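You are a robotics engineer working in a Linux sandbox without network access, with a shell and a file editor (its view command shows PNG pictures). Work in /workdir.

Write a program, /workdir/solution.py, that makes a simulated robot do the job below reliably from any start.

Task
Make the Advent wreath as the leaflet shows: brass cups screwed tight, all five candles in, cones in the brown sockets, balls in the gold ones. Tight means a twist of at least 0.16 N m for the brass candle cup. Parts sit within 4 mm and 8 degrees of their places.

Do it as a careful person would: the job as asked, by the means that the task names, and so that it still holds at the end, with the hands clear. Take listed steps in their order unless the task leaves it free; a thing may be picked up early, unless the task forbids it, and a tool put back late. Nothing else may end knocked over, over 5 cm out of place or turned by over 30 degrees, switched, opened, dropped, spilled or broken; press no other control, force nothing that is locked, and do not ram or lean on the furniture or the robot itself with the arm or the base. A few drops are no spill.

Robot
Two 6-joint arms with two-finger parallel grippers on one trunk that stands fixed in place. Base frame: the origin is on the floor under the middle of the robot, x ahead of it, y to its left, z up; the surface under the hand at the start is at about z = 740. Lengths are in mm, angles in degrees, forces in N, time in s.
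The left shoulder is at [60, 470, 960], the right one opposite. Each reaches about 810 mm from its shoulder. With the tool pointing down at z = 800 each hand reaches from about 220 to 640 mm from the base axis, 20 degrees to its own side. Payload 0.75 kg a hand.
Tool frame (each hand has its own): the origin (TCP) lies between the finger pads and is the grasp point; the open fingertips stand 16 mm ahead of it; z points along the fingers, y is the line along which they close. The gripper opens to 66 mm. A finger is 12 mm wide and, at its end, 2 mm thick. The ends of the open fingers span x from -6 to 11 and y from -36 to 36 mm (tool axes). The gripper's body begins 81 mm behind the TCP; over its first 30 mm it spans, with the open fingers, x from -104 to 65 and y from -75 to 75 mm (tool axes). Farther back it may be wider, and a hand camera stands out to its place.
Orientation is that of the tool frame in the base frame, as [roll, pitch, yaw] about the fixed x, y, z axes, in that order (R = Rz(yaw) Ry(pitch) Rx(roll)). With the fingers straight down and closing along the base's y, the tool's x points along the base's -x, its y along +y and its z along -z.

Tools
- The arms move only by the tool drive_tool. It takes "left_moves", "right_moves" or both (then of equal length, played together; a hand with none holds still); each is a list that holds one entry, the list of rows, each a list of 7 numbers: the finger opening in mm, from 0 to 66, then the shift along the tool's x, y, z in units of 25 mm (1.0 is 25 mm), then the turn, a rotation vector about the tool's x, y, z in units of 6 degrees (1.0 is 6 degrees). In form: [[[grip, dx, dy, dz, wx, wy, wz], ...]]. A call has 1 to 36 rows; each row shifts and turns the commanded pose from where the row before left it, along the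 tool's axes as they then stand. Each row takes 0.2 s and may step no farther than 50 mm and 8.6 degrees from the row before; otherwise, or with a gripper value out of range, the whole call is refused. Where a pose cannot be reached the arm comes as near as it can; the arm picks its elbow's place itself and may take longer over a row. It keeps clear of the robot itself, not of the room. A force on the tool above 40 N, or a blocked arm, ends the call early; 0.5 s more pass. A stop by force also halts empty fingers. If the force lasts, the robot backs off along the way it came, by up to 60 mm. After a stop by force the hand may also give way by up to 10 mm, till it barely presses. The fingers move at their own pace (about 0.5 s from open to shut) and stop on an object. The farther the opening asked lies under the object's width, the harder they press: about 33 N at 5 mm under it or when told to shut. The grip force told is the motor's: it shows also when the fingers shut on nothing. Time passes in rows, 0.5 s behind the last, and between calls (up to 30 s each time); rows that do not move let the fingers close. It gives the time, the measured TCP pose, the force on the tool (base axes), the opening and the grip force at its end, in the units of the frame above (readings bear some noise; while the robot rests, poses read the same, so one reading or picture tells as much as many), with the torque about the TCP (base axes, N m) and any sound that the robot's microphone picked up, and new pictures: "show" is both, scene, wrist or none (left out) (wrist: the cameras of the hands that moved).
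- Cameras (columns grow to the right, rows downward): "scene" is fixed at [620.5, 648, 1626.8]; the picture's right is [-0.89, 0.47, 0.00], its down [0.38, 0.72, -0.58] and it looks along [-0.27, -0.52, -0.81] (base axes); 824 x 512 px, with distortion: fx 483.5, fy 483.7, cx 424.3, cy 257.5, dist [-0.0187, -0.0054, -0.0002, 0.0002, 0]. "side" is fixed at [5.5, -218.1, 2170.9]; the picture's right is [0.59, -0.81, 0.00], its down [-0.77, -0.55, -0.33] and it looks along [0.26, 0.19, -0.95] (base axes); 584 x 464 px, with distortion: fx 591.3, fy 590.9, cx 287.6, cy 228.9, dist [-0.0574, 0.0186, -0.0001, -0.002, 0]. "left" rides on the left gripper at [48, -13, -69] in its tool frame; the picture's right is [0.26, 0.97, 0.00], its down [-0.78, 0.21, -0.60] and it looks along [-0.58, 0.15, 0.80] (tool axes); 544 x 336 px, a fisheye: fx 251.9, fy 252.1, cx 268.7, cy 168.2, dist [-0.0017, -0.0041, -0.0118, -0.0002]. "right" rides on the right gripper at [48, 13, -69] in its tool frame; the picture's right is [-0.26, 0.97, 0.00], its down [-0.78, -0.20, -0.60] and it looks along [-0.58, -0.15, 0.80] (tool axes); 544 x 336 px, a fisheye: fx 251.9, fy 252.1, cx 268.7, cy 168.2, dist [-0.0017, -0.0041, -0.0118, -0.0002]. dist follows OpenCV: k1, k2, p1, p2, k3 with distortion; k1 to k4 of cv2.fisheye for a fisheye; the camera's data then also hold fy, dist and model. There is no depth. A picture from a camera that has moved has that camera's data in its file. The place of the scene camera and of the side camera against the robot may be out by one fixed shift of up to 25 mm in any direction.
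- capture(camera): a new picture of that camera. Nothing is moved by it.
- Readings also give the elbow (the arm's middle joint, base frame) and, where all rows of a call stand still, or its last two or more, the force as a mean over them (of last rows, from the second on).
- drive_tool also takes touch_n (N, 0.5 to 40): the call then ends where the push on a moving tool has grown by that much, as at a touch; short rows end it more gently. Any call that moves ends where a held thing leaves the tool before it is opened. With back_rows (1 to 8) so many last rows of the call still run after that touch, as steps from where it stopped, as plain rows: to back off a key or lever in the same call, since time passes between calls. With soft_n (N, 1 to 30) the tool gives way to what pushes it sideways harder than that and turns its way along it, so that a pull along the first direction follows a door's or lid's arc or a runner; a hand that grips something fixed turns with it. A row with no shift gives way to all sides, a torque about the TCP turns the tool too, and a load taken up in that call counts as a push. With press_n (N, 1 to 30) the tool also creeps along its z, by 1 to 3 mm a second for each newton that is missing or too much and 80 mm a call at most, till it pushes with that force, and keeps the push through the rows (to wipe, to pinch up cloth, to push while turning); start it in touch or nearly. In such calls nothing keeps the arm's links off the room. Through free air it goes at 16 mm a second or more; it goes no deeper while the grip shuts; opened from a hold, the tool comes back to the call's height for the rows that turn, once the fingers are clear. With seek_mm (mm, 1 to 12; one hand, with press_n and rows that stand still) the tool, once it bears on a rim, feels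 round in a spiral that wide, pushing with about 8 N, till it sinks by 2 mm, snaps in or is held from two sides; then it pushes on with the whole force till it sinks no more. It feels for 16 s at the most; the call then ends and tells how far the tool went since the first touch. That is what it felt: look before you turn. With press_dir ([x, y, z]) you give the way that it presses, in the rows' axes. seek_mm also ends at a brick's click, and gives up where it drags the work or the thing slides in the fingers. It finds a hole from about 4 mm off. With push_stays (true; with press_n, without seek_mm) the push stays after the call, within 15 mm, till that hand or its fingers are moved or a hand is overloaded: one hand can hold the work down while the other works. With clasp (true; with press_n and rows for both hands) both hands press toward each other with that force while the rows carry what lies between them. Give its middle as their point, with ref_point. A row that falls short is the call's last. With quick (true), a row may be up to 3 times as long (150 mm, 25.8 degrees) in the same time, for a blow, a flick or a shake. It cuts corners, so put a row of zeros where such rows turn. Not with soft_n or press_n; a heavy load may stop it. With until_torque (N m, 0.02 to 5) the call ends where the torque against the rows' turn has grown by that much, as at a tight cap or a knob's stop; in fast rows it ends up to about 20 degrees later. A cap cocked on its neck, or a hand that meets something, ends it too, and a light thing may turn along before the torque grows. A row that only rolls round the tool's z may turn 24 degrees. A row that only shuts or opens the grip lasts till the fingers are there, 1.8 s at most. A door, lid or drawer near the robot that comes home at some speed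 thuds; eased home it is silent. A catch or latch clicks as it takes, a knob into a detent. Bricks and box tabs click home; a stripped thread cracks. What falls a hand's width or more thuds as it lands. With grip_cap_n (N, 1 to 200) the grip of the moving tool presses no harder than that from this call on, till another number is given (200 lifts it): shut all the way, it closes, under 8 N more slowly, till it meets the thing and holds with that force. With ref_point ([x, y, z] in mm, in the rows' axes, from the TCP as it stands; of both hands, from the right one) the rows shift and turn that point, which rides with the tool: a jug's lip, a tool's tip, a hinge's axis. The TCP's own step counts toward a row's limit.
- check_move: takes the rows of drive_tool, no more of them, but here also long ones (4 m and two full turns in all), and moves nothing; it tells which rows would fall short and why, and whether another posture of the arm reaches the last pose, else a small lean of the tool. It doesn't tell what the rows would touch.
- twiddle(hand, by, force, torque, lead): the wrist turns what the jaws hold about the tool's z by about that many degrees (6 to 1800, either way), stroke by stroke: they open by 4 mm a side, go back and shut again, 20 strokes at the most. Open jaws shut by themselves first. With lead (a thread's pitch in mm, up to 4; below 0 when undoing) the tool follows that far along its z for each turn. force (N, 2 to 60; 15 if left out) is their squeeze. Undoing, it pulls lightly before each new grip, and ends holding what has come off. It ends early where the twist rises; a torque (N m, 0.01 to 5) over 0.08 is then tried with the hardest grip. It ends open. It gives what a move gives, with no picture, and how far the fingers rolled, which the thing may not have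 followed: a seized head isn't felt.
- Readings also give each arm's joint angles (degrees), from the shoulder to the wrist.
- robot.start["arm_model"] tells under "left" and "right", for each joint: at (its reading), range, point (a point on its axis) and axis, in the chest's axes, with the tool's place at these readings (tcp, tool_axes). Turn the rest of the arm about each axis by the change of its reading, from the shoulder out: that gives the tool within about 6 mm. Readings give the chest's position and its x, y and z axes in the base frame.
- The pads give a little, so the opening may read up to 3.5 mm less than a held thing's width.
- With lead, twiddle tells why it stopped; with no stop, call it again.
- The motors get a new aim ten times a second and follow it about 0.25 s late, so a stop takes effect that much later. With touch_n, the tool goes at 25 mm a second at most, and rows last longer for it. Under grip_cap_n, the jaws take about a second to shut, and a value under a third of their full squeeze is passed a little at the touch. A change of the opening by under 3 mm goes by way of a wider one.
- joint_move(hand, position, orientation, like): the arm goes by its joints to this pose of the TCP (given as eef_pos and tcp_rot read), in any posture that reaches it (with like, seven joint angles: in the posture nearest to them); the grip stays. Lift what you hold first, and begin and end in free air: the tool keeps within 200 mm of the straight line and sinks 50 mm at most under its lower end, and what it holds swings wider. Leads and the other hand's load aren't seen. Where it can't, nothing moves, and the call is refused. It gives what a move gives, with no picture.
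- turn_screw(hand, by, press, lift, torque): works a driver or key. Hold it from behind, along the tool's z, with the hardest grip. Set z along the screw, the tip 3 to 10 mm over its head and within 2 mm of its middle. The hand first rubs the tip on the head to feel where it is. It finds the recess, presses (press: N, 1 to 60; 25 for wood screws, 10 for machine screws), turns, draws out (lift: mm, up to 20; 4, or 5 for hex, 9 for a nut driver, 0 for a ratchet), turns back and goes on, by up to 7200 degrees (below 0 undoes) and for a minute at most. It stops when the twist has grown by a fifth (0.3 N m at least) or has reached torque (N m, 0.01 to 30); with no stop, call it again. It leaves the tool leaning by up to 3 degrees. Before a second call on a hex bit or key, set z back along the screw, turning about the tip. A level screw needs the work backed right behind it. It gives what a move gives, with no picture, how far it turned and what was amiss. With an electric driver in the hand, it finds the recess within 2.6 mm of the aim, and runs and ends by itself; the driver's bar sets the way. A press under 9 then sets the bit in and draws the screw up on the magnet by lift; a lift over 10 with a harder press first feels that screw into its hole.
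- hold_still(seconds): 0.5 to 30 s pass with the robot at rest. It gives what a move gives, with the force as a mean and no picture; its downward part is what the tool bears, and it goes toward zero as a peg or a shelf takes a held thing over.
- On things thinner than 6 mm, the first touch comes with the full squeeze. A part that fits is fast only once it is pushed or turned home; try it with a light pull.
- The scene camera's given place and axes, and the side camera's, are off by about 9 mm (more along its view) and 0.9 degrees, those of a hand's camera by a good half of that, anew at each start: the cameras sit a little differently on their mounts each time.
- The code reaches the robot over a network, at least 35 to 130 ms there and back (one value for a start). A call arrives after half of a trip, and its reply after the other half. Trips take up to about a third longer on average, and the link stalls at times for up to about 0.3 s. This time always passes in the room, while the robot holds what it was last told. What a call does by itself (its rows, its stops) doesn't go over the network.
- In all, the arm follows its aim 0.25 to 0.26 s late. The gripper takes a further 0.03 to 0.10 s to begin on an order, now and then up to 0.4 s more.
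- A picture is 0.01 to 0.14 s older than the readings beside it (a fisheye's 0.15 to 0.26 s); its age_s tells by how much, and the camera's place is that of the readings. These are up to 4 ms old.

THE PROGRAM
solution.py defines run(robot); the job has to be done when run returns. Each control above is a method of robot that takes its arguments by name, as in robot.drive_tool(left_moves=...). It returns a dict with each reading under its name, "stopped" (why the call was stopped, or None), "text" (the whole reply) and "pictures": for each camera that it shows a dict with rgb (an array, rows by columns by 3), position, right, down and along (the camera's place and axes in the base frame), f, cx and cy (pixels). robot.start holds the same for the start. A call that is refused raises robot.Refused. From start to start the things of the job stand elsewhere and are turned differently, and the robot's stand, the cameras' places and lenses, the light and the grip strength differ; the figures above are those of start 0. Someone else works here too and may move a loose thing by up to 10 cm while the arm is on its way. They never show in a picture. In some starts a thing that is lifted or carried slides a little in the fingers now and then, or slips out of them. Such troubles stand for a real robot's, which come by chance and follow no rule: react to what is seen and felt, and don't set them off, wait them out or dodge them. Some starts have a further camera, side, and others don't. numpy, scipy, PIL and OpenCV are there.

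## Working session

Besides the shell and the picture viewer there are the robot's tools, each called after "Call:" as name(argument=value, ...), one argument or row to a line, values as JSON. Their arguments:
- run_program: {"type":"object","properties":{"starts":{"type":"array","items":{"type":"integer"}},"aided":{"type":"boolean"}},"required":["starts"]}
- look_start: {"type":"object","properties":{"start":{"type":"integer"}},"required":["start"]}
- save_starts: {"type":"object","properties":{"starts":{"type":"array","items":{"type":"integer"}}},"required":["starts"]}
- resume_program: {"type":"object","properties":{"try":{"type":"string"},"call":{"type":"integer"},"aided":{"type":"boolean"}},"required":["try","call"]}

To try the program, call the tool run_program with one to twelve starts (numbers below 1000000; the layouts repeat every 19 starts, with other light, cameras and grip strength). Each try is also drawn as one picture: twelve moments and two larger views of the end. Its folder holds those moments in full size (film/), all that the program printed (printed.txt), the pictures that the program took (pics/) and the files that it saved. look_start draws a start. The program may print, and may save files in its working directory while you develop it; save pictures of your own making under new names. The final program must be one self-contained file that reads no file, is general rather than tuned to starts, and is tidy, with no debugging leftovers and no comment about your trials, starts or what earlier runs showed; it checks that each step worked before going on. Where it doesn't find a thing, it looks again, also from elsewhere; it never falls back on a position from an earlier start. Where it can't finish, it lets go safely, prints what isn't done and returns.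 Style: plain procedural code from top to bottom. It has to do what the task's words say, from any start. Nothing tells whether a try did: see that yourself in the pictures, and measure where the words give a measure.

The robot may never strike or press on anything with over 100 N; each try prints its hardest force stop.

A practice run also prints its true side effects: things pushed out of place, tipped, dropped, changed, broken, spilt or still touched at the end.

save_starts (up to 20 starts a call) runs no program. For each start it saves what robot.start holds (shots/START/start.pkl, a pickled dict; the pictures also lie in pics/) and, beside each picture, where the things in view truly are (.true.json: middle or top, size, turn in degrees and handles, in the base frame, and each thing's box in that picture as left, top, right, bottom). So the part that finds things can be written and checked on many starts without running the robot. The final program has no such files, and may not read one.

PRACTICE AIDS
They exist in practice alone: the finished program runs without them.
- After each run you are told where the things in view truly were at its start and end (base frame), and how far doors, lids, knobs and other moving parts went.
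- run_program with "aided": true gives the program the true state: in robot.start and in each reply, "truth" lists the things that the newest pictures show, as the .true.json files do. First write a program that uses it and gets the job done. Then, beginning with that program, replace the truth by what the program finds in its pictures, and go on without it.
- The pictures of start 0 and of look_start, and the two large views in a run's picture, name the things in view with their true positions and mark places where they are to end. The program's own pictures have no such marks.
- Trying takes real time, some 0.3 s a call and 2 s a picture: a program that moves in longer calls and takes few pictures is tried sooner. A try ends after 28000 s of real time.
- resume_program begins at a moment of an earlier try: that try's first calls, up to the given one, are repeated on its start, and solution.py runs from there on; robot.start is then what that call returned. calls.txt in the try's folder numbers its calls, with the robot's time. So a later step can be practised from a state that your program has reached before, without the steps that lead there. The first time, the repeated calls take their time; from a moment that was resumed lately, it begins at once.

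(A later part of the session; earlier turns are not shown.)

```bash
cd /workdir/dev && cat p1_base.py p2_motion.py p3_vision.py
```

```text
"""Assemble the Advent wreath in the leaflet's order: cups, pillar, cones, balls, red candles.

Lengths are in mm. Each arm first calibrates itself and its camera against the ring;
after that every grasp and insertion is aimed by fitting outlines in the wrist pictures.
"""
import cv2
import numpy as np
from scipy.optimize import least_squares
from scipy.spatial.distance import cdist
from scipy.spatial.transform import Rotation

# ---------------------------------------------------------------- geometry

TABLE = 740.0
UP = np.array([0.0, 0.0, 1.0])
SIDE = {"left": 1.0, "right": -1.0}
OTHER = {"left": "right", "right": "left"}
UPPER_ARM, ELBOW_STEP, FOREARM, HAND_LENGTH = 300.0, 59.55, 300.0, 199.8
JOINT_LOW = np.radians([-170, -100, 24, -170, -100, -170])
JOINT_HIGH = np.radians([170, 67, 172, 170, 122, 170])
OPEN = 66.0

ARM = {}      # per hand: readings, command, calibration, what it holds
WORLD = {}    # the robot and all that is known about the table


class Trouble(Exception):
    """A step did not work; the caller may look again and retry."""


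def unit(v):
    return v / (np.linalg.norm(v, axis=-1, keepdims=True) + 1e-12)


def rot_y(a):
    c, s = np.cos(a), np.sin(a)
    return np.array([[c, 0, s], [0, 1, 0], [-s, 0, c]])


def rot_z(a):
    c, s = np.cos(a), np.sin(a)
    return np.array([[c, -s, 0], [s, c, 0], [0, 0, 1]])


def from_vector(v):
    return cv2.Rodrigues(np.asarray(v, float))[0]


def to_vector(R):
    return Rotation.from_matrix(R).as_rotvec()


def pointing(yaw, pitch=0.0):
    """Tool axes: fingers down, leaning forward by pitch toward the direction yaw (degrees)."""
    return rot_z(np.radians(yaw)) @ rot_y(np.radians(180.0 - pitch))


def shoulder(hand):
    return np.array([60.0, 470.0 * SIDE[hand], 960.0])


def bearing(hand, point):
    d = np.asarray(point, float)[:2] - shoulder(hand)[:2]
    return np.degrees(np.arctan2(d[1], d[0]))


def chain(hand, q):
    """Tool place and axes, and each joint's place and axis."""
    R1 = rot_z(q[0])
    R2 = R1 @ rot_y(q[1])
    R3 = R2 @ rot_y(q[2])
    R4 = R3 @ rot_z(q[3])
    R5 = R4 @ rot_y(q[4])
    R6 = R5 @ rot_z(q[5])
    base = shoulder(hand)
    elbow = base + R2 @ [ELBOW_STEP, 0, UPPER_ARM]
    wrist = elbow + FOREARM * R3[:, 2]
    places = np.array([base, base, elbow, wrist, wrist, wrist])
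    axes = np.array([UP, R2[:, 1], R3[:, 1], R4[:, 2], R5[:, 1], R6[:, 2]])
    return wrist + HAND_LENGTH * R6[:, 2], R6, places, axes


def forward(hand, q):
    return chain(hand, q)[:2]


def jacobian(hand, q, point=None):
    p, _, places, axes = chain(hand, q)
    return np.vstack([np.cross(axes, (p if point is None else point) - places).T, axes.T])


def inverse(hand, p, R):
    """Joint angles for a tool pose (elbow up, wrist bent down), or None if out of reach."""
    w = p - HAND_LENGTH * R[:, 2] - shoulder(hand)
    reach = np.hypot(w[0], w[1])
    link, step = np.hypot(ELBOW_STEP, UPPER_ARM), np.arctan2(ELBOW_STEP, UPPER_ARM)
    cosine = (w @ w - link ** 2 - FOREARM ** 2) / (2 * link * FOREARM)
    if abs(cosine) > 1:
        return None
    bend = np.arccos(cosine)
    waist = np.arctan2(w[1], w[0])
    lean = np.arctan2(reach, w[2]) - np.arctan2(FOREARM * np.sin(bend), link + FOREARM * np.cos(bend)) - step
    M = (rot_z(waist) @ rot_y(lean + bend + step)).T @ R
    return np.array([waist, lean, bend + step, np.arctan2(M[1, 2], M[0, 2]),
                     np.arccos(np.clip(M[2, 2], -1, 1)), np.arctan2(M[2, 1], -M[2, 0])])


def joints_for(hand, p, R):
    """The motor angles that truly put the tool at this pose, or None if the arm cannot."""
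    q = inverse(hand, np.asarray(p, float), R)
    if q is None:
        return None
    q = q - ARM[hand]["offset"]
    return q if np.all(q > JOINT_LOW) and np.all(q < JOINT_HIGH) else None


# ---------------------------------------------------------------- motion

# Friction: a moving joint comes to rest this far behind its aim.
LAG = np.radians([0.32, 0.66, 0.48, 0.10, 0.12, 0.25])


def read_pose(reply, hand):
    return (np.array(reply[hand + "_eef_pos"], float),
            Rotation.from_euler("xyz", reply[hand + "_tcp_rot"], degrees=True).as_matrix())


def note(reply):
    """Take over a reply's readings; the finely read tool pose sharpens the joint angles."""
    for hand, arm in ARM.items():
        if hand + "_eef_pos" not in reply:
            continue
        s = -SIDE[hand]
        q = np.radians(np.array(reply[hand + "_joint angles"], float)[[0, 1, 3, 4, 5, 6]]) * [s, 1, 1, s, 1, s]
        p, R = read_pose(reply, hand)
        p0, R0 = forward(hand, q)
        weight = np.array([10.0] * 3 + [1200.0] * 3)
        J = jacobian(hand, q) * weight[:, None]
        error = np.r_[p - p0, to_vector(R @ R0.T)] * weight
        arm["q"] = q + np.linalg.solve(J.T @ J + 600.0 ** 2 * np.eye(6), J.T @ error)
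        arm["p"], arm["R"] = forward(hand, arm["q"] + arm["offset"])
        arm["readings"] = list(reply[hand + "_joint angles"])
        arm["width"] = reply[hand + "_grip_width"]
        arm["squeeze"] = reply[hand + "_gripper_force"]
        arm["wrench"] = np.r_[reply[hand + "_ft_force"], reply[hand + "_wrist_torque"]]
    return reply


def droop(hand, q):
    """How far each joint settles beyond its command: the arm's weight, and a part learned on the way."""
    elbow, wrist = (chain(hand, q)[2][2:4] - shoulder(hand)) @ radial(q[0])
    return np.radians([0, (wrist + 0.6 * elbow) / 485, (wrist - elbow) / 540, 0, 0.07, 0]) + ARM[hand]["bias"]


def drive(hand, aims, grip=None, rest=0, **options):
    """Play a list of joint aims as rows of the drive tool; returns why it stopped early, or None."""
    arm = ARM[hand]
    if grip is not None:
        arm["grip"] = float(np.clip(grip, 0, OPEN))
    p0, R0 = forward(hand, arm["command"])
    rows = []
    for q in aims:
        arm["command"] = q - droop(hand, q)
        p1, R1 = forward(hand, arm["command"])
        turn = to_vector(R0.T @ R1)
        n = int(max(np.linalg.norm(p1 - p0) / 45, np.degrees(np.linalg.norm(turn)) / 8)) + 1
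        for k in range(n):
            shift = (R0 @ from_vector(turn * k / n)).T @ (p1 - p0) / n
            rows.append([arm["grip"], *(shift / 25).tolist(), *(np.degrees(turn) / n / 6).tolist()])
        p0, R0 = p1, R1
    rows += [[arm["grip"], 0, 0, 0, 0, 0, 0]] * rest
    for first in range(0, len(rows), 36):
        reply = note(WORLD["robot"].drive_tool(**{hand + "_moves": [rows[first:first + 36]]}, **options))
        if reply["stopped"] or "out of reach" in reply["text"]:
            arm.update(command=arm["q"].copy(), adrift=True)
            if arm["held"] and "left the tool" in reply["text"]:
                arm["held"] = None
                raise Trouble("a part slipped out of the %s hand" % hand)
            return reply["stopped"] or "out of reach"
    return None


def anchor(hand):
    """In free air, give the arm an absolute command where it is, so that later rows start from a known one."""
    arm = ARM[hand]
    command = arm["q"] - droop(hand, arm["q"])
    p, R = forward(hand, command)
    try:
        note(WORLD["robot"].joint_move(hand=hand, position=p.tolist(), like=arm["readings"],
                                       orientation=Rotation.from_matrix(R).as_euler("xyz", degrees=True).tolist()))
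        arm.update(command=command, adrift=False)
    except WORLD["robot"].Refused:
        pass


def follow(hand, path, grip=None, **options):
    """Move the joints through these angles, leading each by its friction lag."""
    arm = ARM[hand]
    aims, lead, last, run = [], np.zeros(6), arm["q"], np.zeros(6)
    for q in path:
        moving = np.abs(q - last) > np.radians(0.06)
        run = np.where(moving, run * (run * (q - last) > 0) + q - last, run)
        lead, last = np.sign(run) * LAG, np.where(moving, q, last)
        aims.append(q + lead)
    stopped = drive(hand, aims, grip, **options)
    if path and not stopped:
        DEBUG('   follow', hand, np.degrees(arm["q"] - path[-1]), np.sign(run) * (np.abs(run) > np.radians(1.5)), np.degrees(arm["bias"]))
        arm["bias"] += 0.2 * np.clip(arm["q"] - path[-1], -0.01, 0.01) * (np.abs(run) > np.radians(1.5)) * (not arm["adrift"])
    return stopped


def reachable(hand, p, R):
    q = joints_for(hand, p, R)
    if q is None:
        raise Trouble("the %s hand cannot reach %s" % (hand, np.round(p)))
    return q


def here(hand):
    return ARM[hand]["p"].copy(), ARM[hand]["R"].copy()


def move(hand, p, R, step=30.0):
    """Take the tool along a straight line to a pose."""
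    p0, R0 = here(hand)
    turn = to_vector(R0.T @ R)
    n = int(max(np.linalg.norm(p - p0) / step, np.degrees(np.linalg.norm(turn)) / 6)) + 1
    return follow(hand, [reachable(hand, p0 + (p - p0) * s, R0 @ from_vector(turn * s)) for s in np.arange(1, n + 1) / n])


def tip_at(hand, tip):
    return ARM[hand]["p"] + ARM[hand]["R"] @ tip


def nudge(hand, tip, target, height=1.0, step=6.0, push=0.0):
    """A slow, short move of a point of the tool, the shoulder pushing so many mm further down.
    Waist and elbow stick and slip, so they are left at rest."""
    arm = ARM[hand]
    start = tip_at(hand, tip)
    free = [1, 3, 4] if abs(target[2] - start[2]) > height else [3, 4]
    n = int(np.linalg.norm(target - start) / step) + 1
    q, aims = arm["q"].copy(), []
    for k in range(1, n + 1):
        for _ in range(2):
            p, R = forward(hand, q + arm["offset"])
            J = jacobian(hand, q + arm["offset"], p + R @ tip)[:len(free), free]
            miss = start + (target - start) * k / n - p - R @ tip
            q[free] += np.linalg.solve(J.T @ J + 100 * np.eye(len(free)), J.T @ miss[:len(free)])
        aims.append(q + np.sign(q - arm["q"]) * LAG)
    aims[-1][1] += push / np.linalg.norm((start - shoulder(hand))[:2])
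    return drive(hand, aims)


def settle(hand, tip, target, across=1.0, height=1.5, tries=4):
    """Nudge until that point of the tool has arrived."""
    for _ in range(tries):
        miss = target - tip_at(hand, tip)
        DEBUG('   miss', miss)
        if np.hypot(miss[0], miss[1]) < across and abs(miss[2]) < height:
            return
        if np.hypot(miss[0], miss[1]) > 4.5:
            move(hand, ARM[hand]["p"] + miss, ARM[hand]["R"], step=10)
        else:
            nudge(hand, tip, target, height)


def set_grip(hand, width):
    return drive(hand, [], width, rest=1)


def roll(hand, degrees, per_row, **options):
    """Turn the wrist alone, clockwise as the hand sees it; returns why it stopped early, or None."""
    arm = ARM[hand]
    n = int(abs(degrees) / per_row) + 1
    reply = note(WORLD["robot"].drive_tool(**{hand + "_moves": [[[arm["grip"], 0, 0, 0, 0, 0, degrees / n / 6]] * n]},
                                           **options))
    arm["command"] = arm["command"] + np.radians([0, 0, 0, 0, 0, degrees])
    if reply["stopped"]:
        arm.update(command=arm["q"].copy(), adrift=True)
    return reply["stopped"]


def between(hand, q0, q1):
    """Joint angles evenly from one posture to another, in steps of about one drive row."""
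    (p0, _), (p1, _) = forward(hand, q0), forward(hand, q1)
    n = int(max(np.linalg.norm(p1 - p0) / 36, np.degrees(np.abs(q1 - q0).max()) / 6)) + 1
    return [q0 + (q1 - q0) * k / n for k in range(1, n + 1)]


def swing(hand, p, R):
    """Go straight in joint space to a pose; only for use above everything on the table."""
    goal = joints_for(hand, p, R)
    if goal is None or follow(hand, between(hand, ARM[hand]["q"], goal)):
        raise Trouble("the %s hand did not get to %s" % (hand, np.round(p)))


def parking(hand):
    return np.array([250.0, 400 * SIDE[hand], 1030]), pointing(-20 * SIDE[hand])


# ---------------------------------------------------------------- pictures

# Corners of one finger: tool x, distance outward from its pad, tool z.
FINGER = np.array([(9, 0, 17.5), (-0.5, 0, 17), (9, 2, 17), (-0.5, 2, 17), (-15, 0, -45), (22, 0, -45),
                   (20, 16, -28), (-12, 16, -28), (22, 40, -45), (-20, 40, -45), (-22, 0, -80), (25, 0, -80),
                   (25, 42, -80), (-22, 42, -80)], float)


def project(view, points):
    """Fisheye pixel positions of points in the base frame."""
    Q = (np.asarray(points, float) - view["c"]) @ view["R"]
    r = np.hypot(Q[..., 0], Q[..., 1]) + 1e-9
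    angle = np.arctan2(r, Q[..., 2])
    a2, d = np.minimum(angle, 1.35) ** 2, view["dist"]
    s = angle * (1 + a2 * (d[0] + a2 * (d[1] + a2 * (d[2] + a2 * d[3])))) / r
    return np.stack([view["cx"] + view["f"] * Q[..., 0] * s, view["cy"] + view["fy"] * Q[..., 1] * s], -1)


def sample(image, uv, border=cv2.BORDER_CONSTANT):
    uv = np.asarray(uv, np.float32)
    return cv2.remap(image, uv[..., 0], uv[..., 1], cv2.INTER_LINEAR, borderMode=border)


def ramp(x, low, high):
    return np.clip((x - low) / (high - low), 0, 1)


def table_colour(rgb):
    """The wood's colour in this camera, as a reference for white balance and brightness."""
    x = rgb[::3, ::3].reshape(-1, 3).astype(float) + 1
    warm, yellow = np.log(x[:, 0] / x[:, 1]), np.log(x[:, 1] / x[:, 2])
    wood = (x[:, 1] > 60) & (warm > -0.03) & (warm < 0.4) & (yellow > 0.13) & (yellow < 0.6)
    return np.median(x[wood], 0) if wood.sum() > 100 else np.array([170.0, 148.0, 115.0])


def colour_maps(rgb, wood):
    """How much each pixel looks like each material, from 0 to 1."""
    x = cv2.GaussianBlur(rgb.astype(np.float32), (0, 0), 0.7) / np.float32(wood) + 0.05
    warm, yellow, light = np.log(x[..., 0] / x[..., 1]), np.log(x[..., 1] / x[..., 2]), x.mean(2)
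    gold = ramp(yellow, 0.1, 0.45) * ramp(warm, -0.2, -0.05) * ramp(warm, 0.7, 0.45)
    green = ramp(warm, -0.12, -0.3)
    return {"gold": gold,
            "shiny": np.maximum(gold, ramp(light, 0.5, 0.9) * ramp(warm, -0.3, -0.15)),
            "brown": ramp(warm, -0.12, 0.18),
            "green": green * ramp(light, 0.9, 0.6),
            "stem": ramp(light, 0.5, 0.25) * ramp(warm, 0.0, -0.12),
            "cone": ramp(warm - 0.3 * (light - 0.35), 0.03, 0.14) * ramp(yellow, 0.55, 0.35) * ramp(warm, 0.7, 0.5),
            "red": ramp(warm, 0.45, 0.8),
            "rose": ramp(warm - 0.6 * yellow, 0.04, 0.22),
            "timber": ramp(warm, 0.06, 0.13) * ramp(warm, 0.6, 0.45) * ramp(yellow, 0.45, 0.3) * ramp(light, 0.45, 0.6),
            "wax": ramp(warm + yellow, 0.08, -0.2) * ramp(light, 0.3, 0.5) * ramp(warm, -0.3, -0.2),
            "card": ramp(yellow, -0.05, -0.13) * ramp(light, 0.35, 0.55)}


def paint(view, mask, points, value, grow=0):
    """Fill the picture of the convex hull of these points."""
    pairs = points[:, None] + (points[None] - points[:, None]) * np.linspace(0, 0.5, 5)[:, None, None, None]
    uv = project(view, pairs.reshape(-1, 3) if len(points) < 20 else points)
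    hull = cv2.convexHull(np.clip(uv, -2000, 2000).round().astype(np.int32))
    cv2.fillConvexPoly(mask, hull, float(value))
    if grow:
        cv2.polylines(mask, [hull], True, float(value), 2 * grow)


def place_camera(view):
    """Set the camera's true pose, and what the fingers hide, from the arm's calibration."""
    arm = ARM[view["hand"]]
    view["tool"] = p, R = forward(view["hand"], view["q"] + arm["offset"])
    view["c"], view["R"] = p + R @ arm["camera"][0], R @ arm["camera"][1]
    rows, columns = view["image"].shape[:2]
    free = np.zeros((rows, columns), np.uint8)
    cv2.circle(free, (columns // 2, rows // 2), columns // 2 - 12, 1, -1)
    free[:3] = free[-3:] = 0
    for side in (1, -1):
        corners = FINGER * [1, side, 1] + [0, side * view["width"] / 2, 0]
        for part in (corners[:8], corners[4:]):
            paint(view, free, p + part @ R.T, 0, grow=2)
    view["free"] = free
    return view


def make_view(hand, picture, q, width):
    view = {key: picture[key] for key in ("f", "fy", "cx", "cy", "dist")}
    view.update(hand=hand, q=q.copy(), width=width, image=picture["rgb"].astype(np.float32),
                maps=colour_maps(picture["rgb"], ARM[hand]["wood"]))
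    return place_camera(view)


def look(hand):
    """A picture from the resting hand."""
    arm = ARM[hand]
    drive(hand, [arm["q"]], rest=1)
    picture = WORLD["robot"].capture(camera=hand)["pictures"][hand]
    arm["view"] = make_view(hand, picture, arm["q"], arm["width"])
    return arm["view"]


# ---------------------------------------------------------------- outline fitting

def radial(a):
    return np.stack([np.cos(a), np.sin(a), 0 * a], -1)


def oriented(points, tangents, normals, eye):
    """For edge points, the outward directions square to both the edge and the line of sight."""
    outward = unit(np.cross(points - eye, tangents))
    return points, outward * np.sign((outward * normals).sum(1))[:, None]


def silhouette(profile, eye, step):
    """Outline of a body of revolution; its profile lists (radius, height) from the bottom up."""
    profile = np.array(profile, float)
    away, toward = np.hypot(eye[0], eye[1]) + 1e-6, np.arctan2(eye[1], eye[0])
    d = np.diff(profile, axis=0)
    length = np.hypot(d[:, 0], d[:, 1])
    out, up = d[:, 1] / length, -d[:, 0] / length
    points, tangents, normals = [], [], []
    for i in range(len(d)):
        if abs(out[i]) > 1e-6:
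            n = max(1, round(length[i] / step))
            r, z = (profile[i] + np.outer((np.arange(n) + 0.5) / n, d[i])).T
            cosine = (r - up[i] / out[i] * (eye[2] - z)) / away
            seen = np.abs(cosine) < 1
            for side in (1, -1):
                e = radial(toward + side * np.arccos(cosine[seen]))
                points.append(e * r[seen, None] + np.outer(z[seen], UP))
                tangents.append(e * d[i, 0] + d[i, 1] * UP)
                normals.append(e * out[i] + up[i] * UP)
        if i and d[i - 1, 0] * d[i, 1] > d[i - 1, 1] * d[i, 0]:
            r, z = profile[i]
            n = max(8, int(2 * np.pi * r / step))
            a = (np.arange(n) + 0.5) * 2 * np.pi / n
            facing = [out[k] * (away * np.cos(a) - r) + up[k] * (eye[2] - z) for k in (i - 1, i)]
            e = radial(a[facing[0] * facing[1] < 0] + toward)
            points.append(e * r + z * UP)
            tangents.append(np.cross(UP, e))
            normals.append(e * (out[i] + out[i - 1]) + (up[i] + up[i - 1]) * UP)
    P, M = oriented(np.concatenate(points), np.concatenate(tangents), np.concatenate(normals), eye)
    outer = ~pierces(profile, eye, P + 0.3 * M)
    return P[outer], M[outer]


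def pierces(profile, eye, points):
    """Whether the sight lines through these points meet the body of revolution."""
    profile = np.array(profile, float)
    slices = np.concatenate([profile[:-1] + np.diff(profile, axis=0) * s for s in (0, 0.25, 0.5, 0.75)])
    ray = points - eye
    reach = (slices[:, 1] - eye[2]) / np.where(np.abs(ray[:, 2:]) < 1e-6, 1e-6, ray[:, 2:])
    return ((np.hypot(eye[0] + reach * ray[:, :1], eye[1] + reach * ray[:, 1:2]) < slices[:, 0]) & (reach > 0)).any(1)


def circle(radius, z, eye, step):
    n = max(8, int(2 * np.pi * radius / step))
    e = radial(np.arange(n) * 2 * np.pi / n)
    return oriented(e * radius + z * UP, np.cross(UP, e), e, eye)


def tube(radius, bottom, top):
    return [(0, bottom), (radius, bottom), (radius, top), (0, top)]


def find_edges(view, material, uv, normal, span):
    """Along each normal: where the material ends (pixels from uv), and how clearly; "any" takes any contrast."""
    t = np.arange(-span - 3, span + 3.01, 0.5)
    grid = uv[:, None] + normal[:, None] * t[:, None]
    colour = sample(view["image"], grid, cv2.BORDER_REPLICATE)
    values = np.log(colour + 12) if material == "any" else \
        sample(view["maps"][material], grid, cv2.BORDER_REPLICATE)[..., None]
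    total = np.pad(np.cumsum(values, 1), ((0, 0), (1, 0), (0, 0)))
    i = np.arange(6, len(t) - 6)
    drop = (total[:, i] - total[:, i - 5] - total[:, i + 6] + total[:, i + 1]) / 5
    drop = np.linalg.norm(drop, axis=2) / (np.linalg.norm(drop, axis=2) + 0.15) if material == "any" else drop[..., 0]
    rows = np.arange(len(uv))
    best = np.argmax(drop * (1 - 0.3 * (t[i] / span) ** 2), 1)
    window = colour[rows[:, None], best[:, None] + np.arange(13)]
    contrast = window[:, -3:].mean(1) - window[:, :3].mean(1)
    slope = np.maximum(0, (np.diff(window, axis=1) * contrast[:, None]).sum(2)) ** 2 + 1e-6
    return t[best + 6] + (slope * (np.arange(12) - 5.5) / 2).sum(1) / slope.sum(1), drop[rows, best]


def match_edges(view, edges, p, R, span):
    """Per visible edge point: its miss in pixels, its weight and the miss's rate with the pose."""
    parts = [e for e in edges((view["c"] - p) @ R) if len(e[0])]
    P = p + np.concatenate([e[0] for e in parts]) @ R.T
    M = np.concatenate([e[1] for e in parts]) @ R.T
    material = np.concatenate([[e[2]] * len(e[0]) for e in parts])
    label = np.concatenate([[e[3]] * len(e[0]) for e in parts])
    uv = project(view, P)
    seen = sample(view["free"], uv[None])[0] > 0
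    if "depth" in view:
        seen &= sample(view["depth"], uv[None].round())[0] > np.linalg.norm(P - view["c"], axis=1)
    P, M, material, label, uv = P[seen], M[seen], material[seen], label[seen], uv[seen]
    along = unit(project(view, P + 0.1 * unit(np.cross(M, P - view["c"]))) - uv)
    rate = (project(view, P + 0.1 * M) - uv) / 0.1
    rate -= along * (rate * along).sum(1)[:, None]
    miss, clear = np.zeros(len(P)), np.zeros(len(P))
    for name in set(material):
        m = material == name
        miss[m], clear[m] = find_edges(view, name, uv[m], unit(rate[m]), span)
    J = np.hstack([M, np.cross(P - p, M)]) * np.linalg.norm(rate, axis=1)[:, None]
    return miss, ramp(clear, 0.15, 0.45), J, label, uv


def doubt(place, turn):
    """Information matrix of a pose known to so many mm and degrees, per axis."""
    return np.diag(1 / np.r_[np.ones(3) * place, np.radians(np.ones(3) * turn)] ** 2)


def fit(views, edges, p, R, prior, spans=(10, 6, 4, 3), slack=1.0, centre=None):
    """Move a body until its edges lie on those in the pictures; slack is the model's roughness in pixels."""
    p0, R0 = (p, R) if centre is None else centre
    for span in spans:
        miss, weight, J, label, uv = [np.concatenate(x) for x in zip(*[match_edges(v, edges, p, R, span) for v in views])]
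        x, x0 = np.zeros(6), np.r_[p - p0, to_vector(R @ R0.T)]
        for k in range(5):
            scale = max(0.6 * slack, span / (2 + k))
            w = weight / (1 + ((miss - J @ x) / scale) ** 2) ** 2 / scale ** 2 / 4
            information = J.T @ (J * w[:, None])
            x = np.linalg.solve(information + prior, J.T @ (w * miss) - prior @ x0)
        p, R = p + x[:3], from_vector(x[3:]) @ R
    good = (np.abs(miss - J @ x) < 1.3 * slack) & (weight > 0.3)
    return {"p": p, "R": R, "good": good, "count": int(good.sum()), "share": good.sum() / (len(good) + 1),
            "label": label, "uv": uv, "information": information,
            "spread": np.sqrt(np.diag(np.linalg.inv(information + prior)))}
```

```bash
cd /workdir/dev && cat p4_ring.py
```

```text
# ---------------------------------------------------------------- the ring

# Twelve places round the ring, 30 degrees apart: brown socket, gold socket, stud, and so on.
RING_RADIUS, SOCKET_TOP, WASHER_TOP = 122.0, 38.0, 21.5
PLACES = RING_RADIUS * radial(np.radians(30.0 * np.arange(12) - 15))
CENTRE = 12
SOCKET, DISH = tube(7.4, 19.7, SOCKET_TOP), tube(30.8, 7.4, 22.4)


def spot(place, height):
    """The point at this height above the table over a place of the ring."""
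    p, R = WORLD["ring"]
    return np.r_[p[:2], TABLE + height] + (0 if place == CENTRE else R @ PLACES[place])


def mounted(kind):
    """The parts of this kind on the ring, by place."""
    return {t["place"]: t for t in WORLD["things"] if t["kind"] == kind and t["place"] is not None}


def set_ring(p, R):
    """Take a new pose of the ring; what is on it goes along."""
    WORLD["ring"] = np.r_[p[:2], TABLE], level(R)
    for thing in WORLD["things"]:
        if thing["place"] is not None:
            thing["p"] = spot(thing["place"], SEAT[thing["kind"]])


def ring_edges(eye):
    """The edges of the ring and its cups, in its frame (origin on the table)."""
    cups, edges = mounted("cup"), []
    for k, place in enumerate(PLACES):
        local = eye - place
        step = np.linalg.norm(local - 30 * UP) / 84
        if k % 3 < 2:
            P, M = silhouette(SOCKET, local, step)
            edges.append((P + place, M, "shiny" if k % 3 else "brown", k))
        elif k in cups:
            P, M = silhouette(SHAPE["cup"], local - SEAT["cup"] * UP, 1.4 * step)
            edges.append((P + place + SEAT["cup"] * UP, M, "gold", k))
        else:
            P, M = circle(11.0, WASHER_TOP, local, step)
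            edges.append((P + place, M, "shiny", k))
    step = np.linalg.norm(eye) / 50
    edges.append((*silhouette(DISH, eye, step), "gold", CENTRE))
    for k in range(4):
        along, across = rot_z(k * np.pi / 2).T[:2]
        for out in (across, -across):
            top = eye @ out < 11.8
            P = np.outer(np.arange(38, 76, step), along) + 11.8 * out + 6.9 * top * UP
            P, M = oriented(P, along, out + (UP if top else -UP), eye)
            keep = ~pierces(DISH, eye, P)
            edges.append((P[keep], M[keep], "green", CENTRE + 1))
    return edges


def top_view(view, material, xs, ys, z):
    """A material's map laid out on a level plane, and where the picture shows that plane."""
    X, Y = np.meshgrid(xs, ys, indexing="ij")
    uv = project(view, np.stack([X, Y, np.full_like(X, z)], -1))
    seen = sample(view["free"], uv).astype(np.float32)
    return sample(view["maps"][material], uv) * seen, seen


def search_ring(view):
    """Find the ring anywhere on the table in one picture from above; None if it is not there."""
    xs, ys = np.arange(100.0, 750, 3), np.arange(-450.0, 400, 3)
    green, seen = top_view(view, "green", xs, ys, TABLE + 20)
    r = np.hypot(*np.meshgrid(np.arange(-60, 61) * 3.0, np.arange(-60, 61) * 3.0))
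    band, beside = (r > 95) & (r < 150), ((r > 40) & (r < 80)) | ((r > 165) & (r < 180))
    score = cv2.filter2D(green, -1, np.float32(band / band.sum() - beside / beside.sum()), borderType=cv2.BORDER_CONSTANT)
    i, j = np.unravel_index(np.argmax(score), score.shape)
    if score[i, j] < 0.15:
        return None
    maps = [cv2.GaussianBlur(top_view(view, m, xs, ys, TABLE + z)[0], (0, 0), 1.5)
            for m, z in (("brown", 32), ("gold", 30), ("gold", 22))]
    maps[0] = maps[0] - 2 * maps[1]
    guesses = []
    for yaw in to_vector(WORLD["ring"][1])[2] + np.radians(np.arange(-45, 45, 2.5)):
        spots = PLACES @ rot_z(yaw).T / 3
        di, dj = np.meshgrid(np.arange(-6, 7), np.arange(-6, 7), indexing="ij")
        total = sum(sample(maps[k % 3], np.stack([j + dj + s[1], i + di + s[0]], -1)) for k, s in enumerate(spots))
        n = np.argmax(total)
        guesses.append((total.flat[n], yaw, xs[i] + 3 * di.flat[n], ys[j] + 3 * dj.flat[n]))
    fits = [fit([view], ring_edges, np.array([x, y, TABLE]), rot_z(yaw), doubt(12, 3), (8, 6, 4, 3, 3))
            for _, yaw, x, y in sorted(guesses, reverse=True)[:3]]
    best = max(fits, key=lambda f: f["count"])
    return best if best["share"] > 0.5 and best["count"] > 60 else None


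def level(R):
    """The turn about the vertical that is nearest to these axes."""
    return rot_z(np.arctan2(R[1, 0] - R[0, 1], R[0, 0] + R[1, 1]))


def solve_calibration():
    """Both arms' joint offsets and camera mounts, and the ring's pose, that explain all sightings of the ring."""
    ring_p, ring_R = WORLD["ring"]
    per_arm = np.r_[np.radians([2.0, 0.7, 0.7, 2.5, 2.5, 3.0]), [5.0] * 3, np.radians([0.6] * 3)]
    expected = np.r_[per_arm, per_arm, 50, 50, 0.2]

    def unpack(y):
        x = y * expected
        arms = {hand: (e[:6], ARM[hand]["mount"][0] + e[6:9], from_vector(e[9:]) @ ARM[hand]["mount"][1])
                for hand, e in zip(SIDE, (x[:12], x[12:24]))}
        return arms, (np.array([ring_p[0] + x[24], ring_p[1] + x[25], TABLE]), rot_z(x[26]) @ ring_R)

    def misfit(y):
        arms, (p1, R1) = unpack(y)
        errors = [y]
        for hand, q, seen_p, seen_R, weight in WORLD["sightings"]:
            offset, camera_p, camera_R = arms[hand]
            p, R = forward(hand, q + offset)
            c, C = p + R @ camera_p, R @ camera_R
            turn = C @ seen_R @ R1.T
            errors.append(weight @ np.r_[c + C @ seen_p - p1, (turn - turn.T)[[2, 0, 1], [1, 2, 0]] / 2])
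        return np.concatenate(errors)

    solved = least_squares(misfit, np.r_[WORLD["calibration"], 0, 0, 0], loss="soft_l1", f_scale=2.5, max_nfev=12).x
    WORLD["calibration"], WORLD["misfit"] = solved[:24], np.sqrt(np.mean(misfit(solved) ** 2))
    arms, WORLD["ring"] = unpack(solved)
    for hand, arm in ARM.items():
        arm["offset"], arm["camera"] = arms[hand][0], arms[hand][1:]
        arm["p"], arm["R"] = forward(hand, arm["q"] + arm["offset"])


def sighting(view, found):
    """The ring's pose in the camera's frame, with a weight that allows for the arm's play."""
    lever = np.eye(6)
    lever[:3, 3:] = np.cross(np.eye(3), found["p"] - view["c"]).T
    covariance = np.linalg.inv(found["information"] + doubt(50, 20)) + lever @ np.linalg.inv(doubt(0.4, 0.12)) @ lever.T
    weight = np.linalg.cholesky(np.linalg.inv(covariance)).T
    return view["hand"], view["q"], (found["p"] - view["c"]) @ view["R"], view["R"].T @ found["R"], weight


def add_sighting(view, first):
    """Find the ring in a picture and improve the calibration with it."""
    found = None if first else fit([view], ring_edges, *WORLD["ring"], doubt(12, 3), (12, 8, 5, 3, 3))
    if found is None or found["share"] < 0.6:
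        found = search_ring(view)
    if found is None:
        return False
    if not WORLD["sightings"]:
        set_ring(found["p"], found["R"])
    WORLD["sightings"].append(sighting(view, found))
    solve_calibration()
    hand = view["hand"]; DEBUG(hand, 'cal', view, found, np.degrees(ARM[hand]['offset']), ARM[hand]['camera'][0], WORLD['ring'][0], WORLD['misfit'])
    return True


def sight_ring(hand):
    """Look at the ring from several postures; returns how often it was seen."""
    seen = 0
    # distance short of the ring's centre, height above the table, turn from the arm's bearing, pitch
    for back, height, turn, pitch in ((120, 230, 0, -8), (110, 190, 0, 0), (80, 170, -65, 0), (90, 145, -30, 20),
                                      (110, 140, 0, 35), (90, 145, 30, 20), (80, 170, 65, 0), (110, 140, 0, 0),
                                      (170, 250, -45 * SIDE[OTHER[hand]], -10)):
        centre = WORLD["ring"][0]
        yaw = bearing(hand, centre)
        R = pointing(yaw + turn, pitch)
        p = centre - back * radial(np.radians(yaw)) + height * UP
        while joints_for(hand, p + 15 * radial(np.radians(yaw)), R) is None and np.linalg.norm(p - centre) < 400:
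            p = p - 10 * radial(np.radians(yaw))
        swing(hand, p, R)
        seen += add_sighting(look(hand), first=seen == 0)
    swing(hand, *parking(hand))
    return seen


def calibrate():
    """Solve for both arms' and cameras' errors; begin anew if the sightings do not agree."""
    swing("left", *parking("left"))
    for _ in range(3):
        WORLD.update(sightings=[], calibration=np.zeros(24))
        if min(sight_ring("right"), sight_ring("left")) >= 5 and WORLD["misfit"] < 3:
            return
    raise Trouble("the ring was not seen well enough")


def begin(robot):
    start = robot.start
    WORLD.update(robot=robot, things=[], boxes={}, surveys=0,
                 ring=(np.array([400.0, -50.0, TABLE]), np.eye(3)),
                 leaflet=(np.array([620.0, -50.0, TABLE]), np.eye(3)))
    for hand in SIDE:
        picture = start["pictures"][hand]
        p, R = read_pose(start, hand)
        axes = Rotation.from_matrix(np.array([picture["right"], picture["down"], picture["along"]]).T).as_matrix()
        mount = R.T @ (np.array(picture["position"]) - p), R.T @ axes
        ARM[hand] = {"offset": np.zeros(6), "bias": np.zeros(6), "mount": mount, "camera": mount,
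                     "grip": OPEN, "held": None, "adrift": True, "wood": table_colour(picture["rgb"])}
    note(start)
    for hand, arm in ARM.items():
        arm["command"] = arm["q"] - droop(hand, arm["q"])
        anchor(hand)
```

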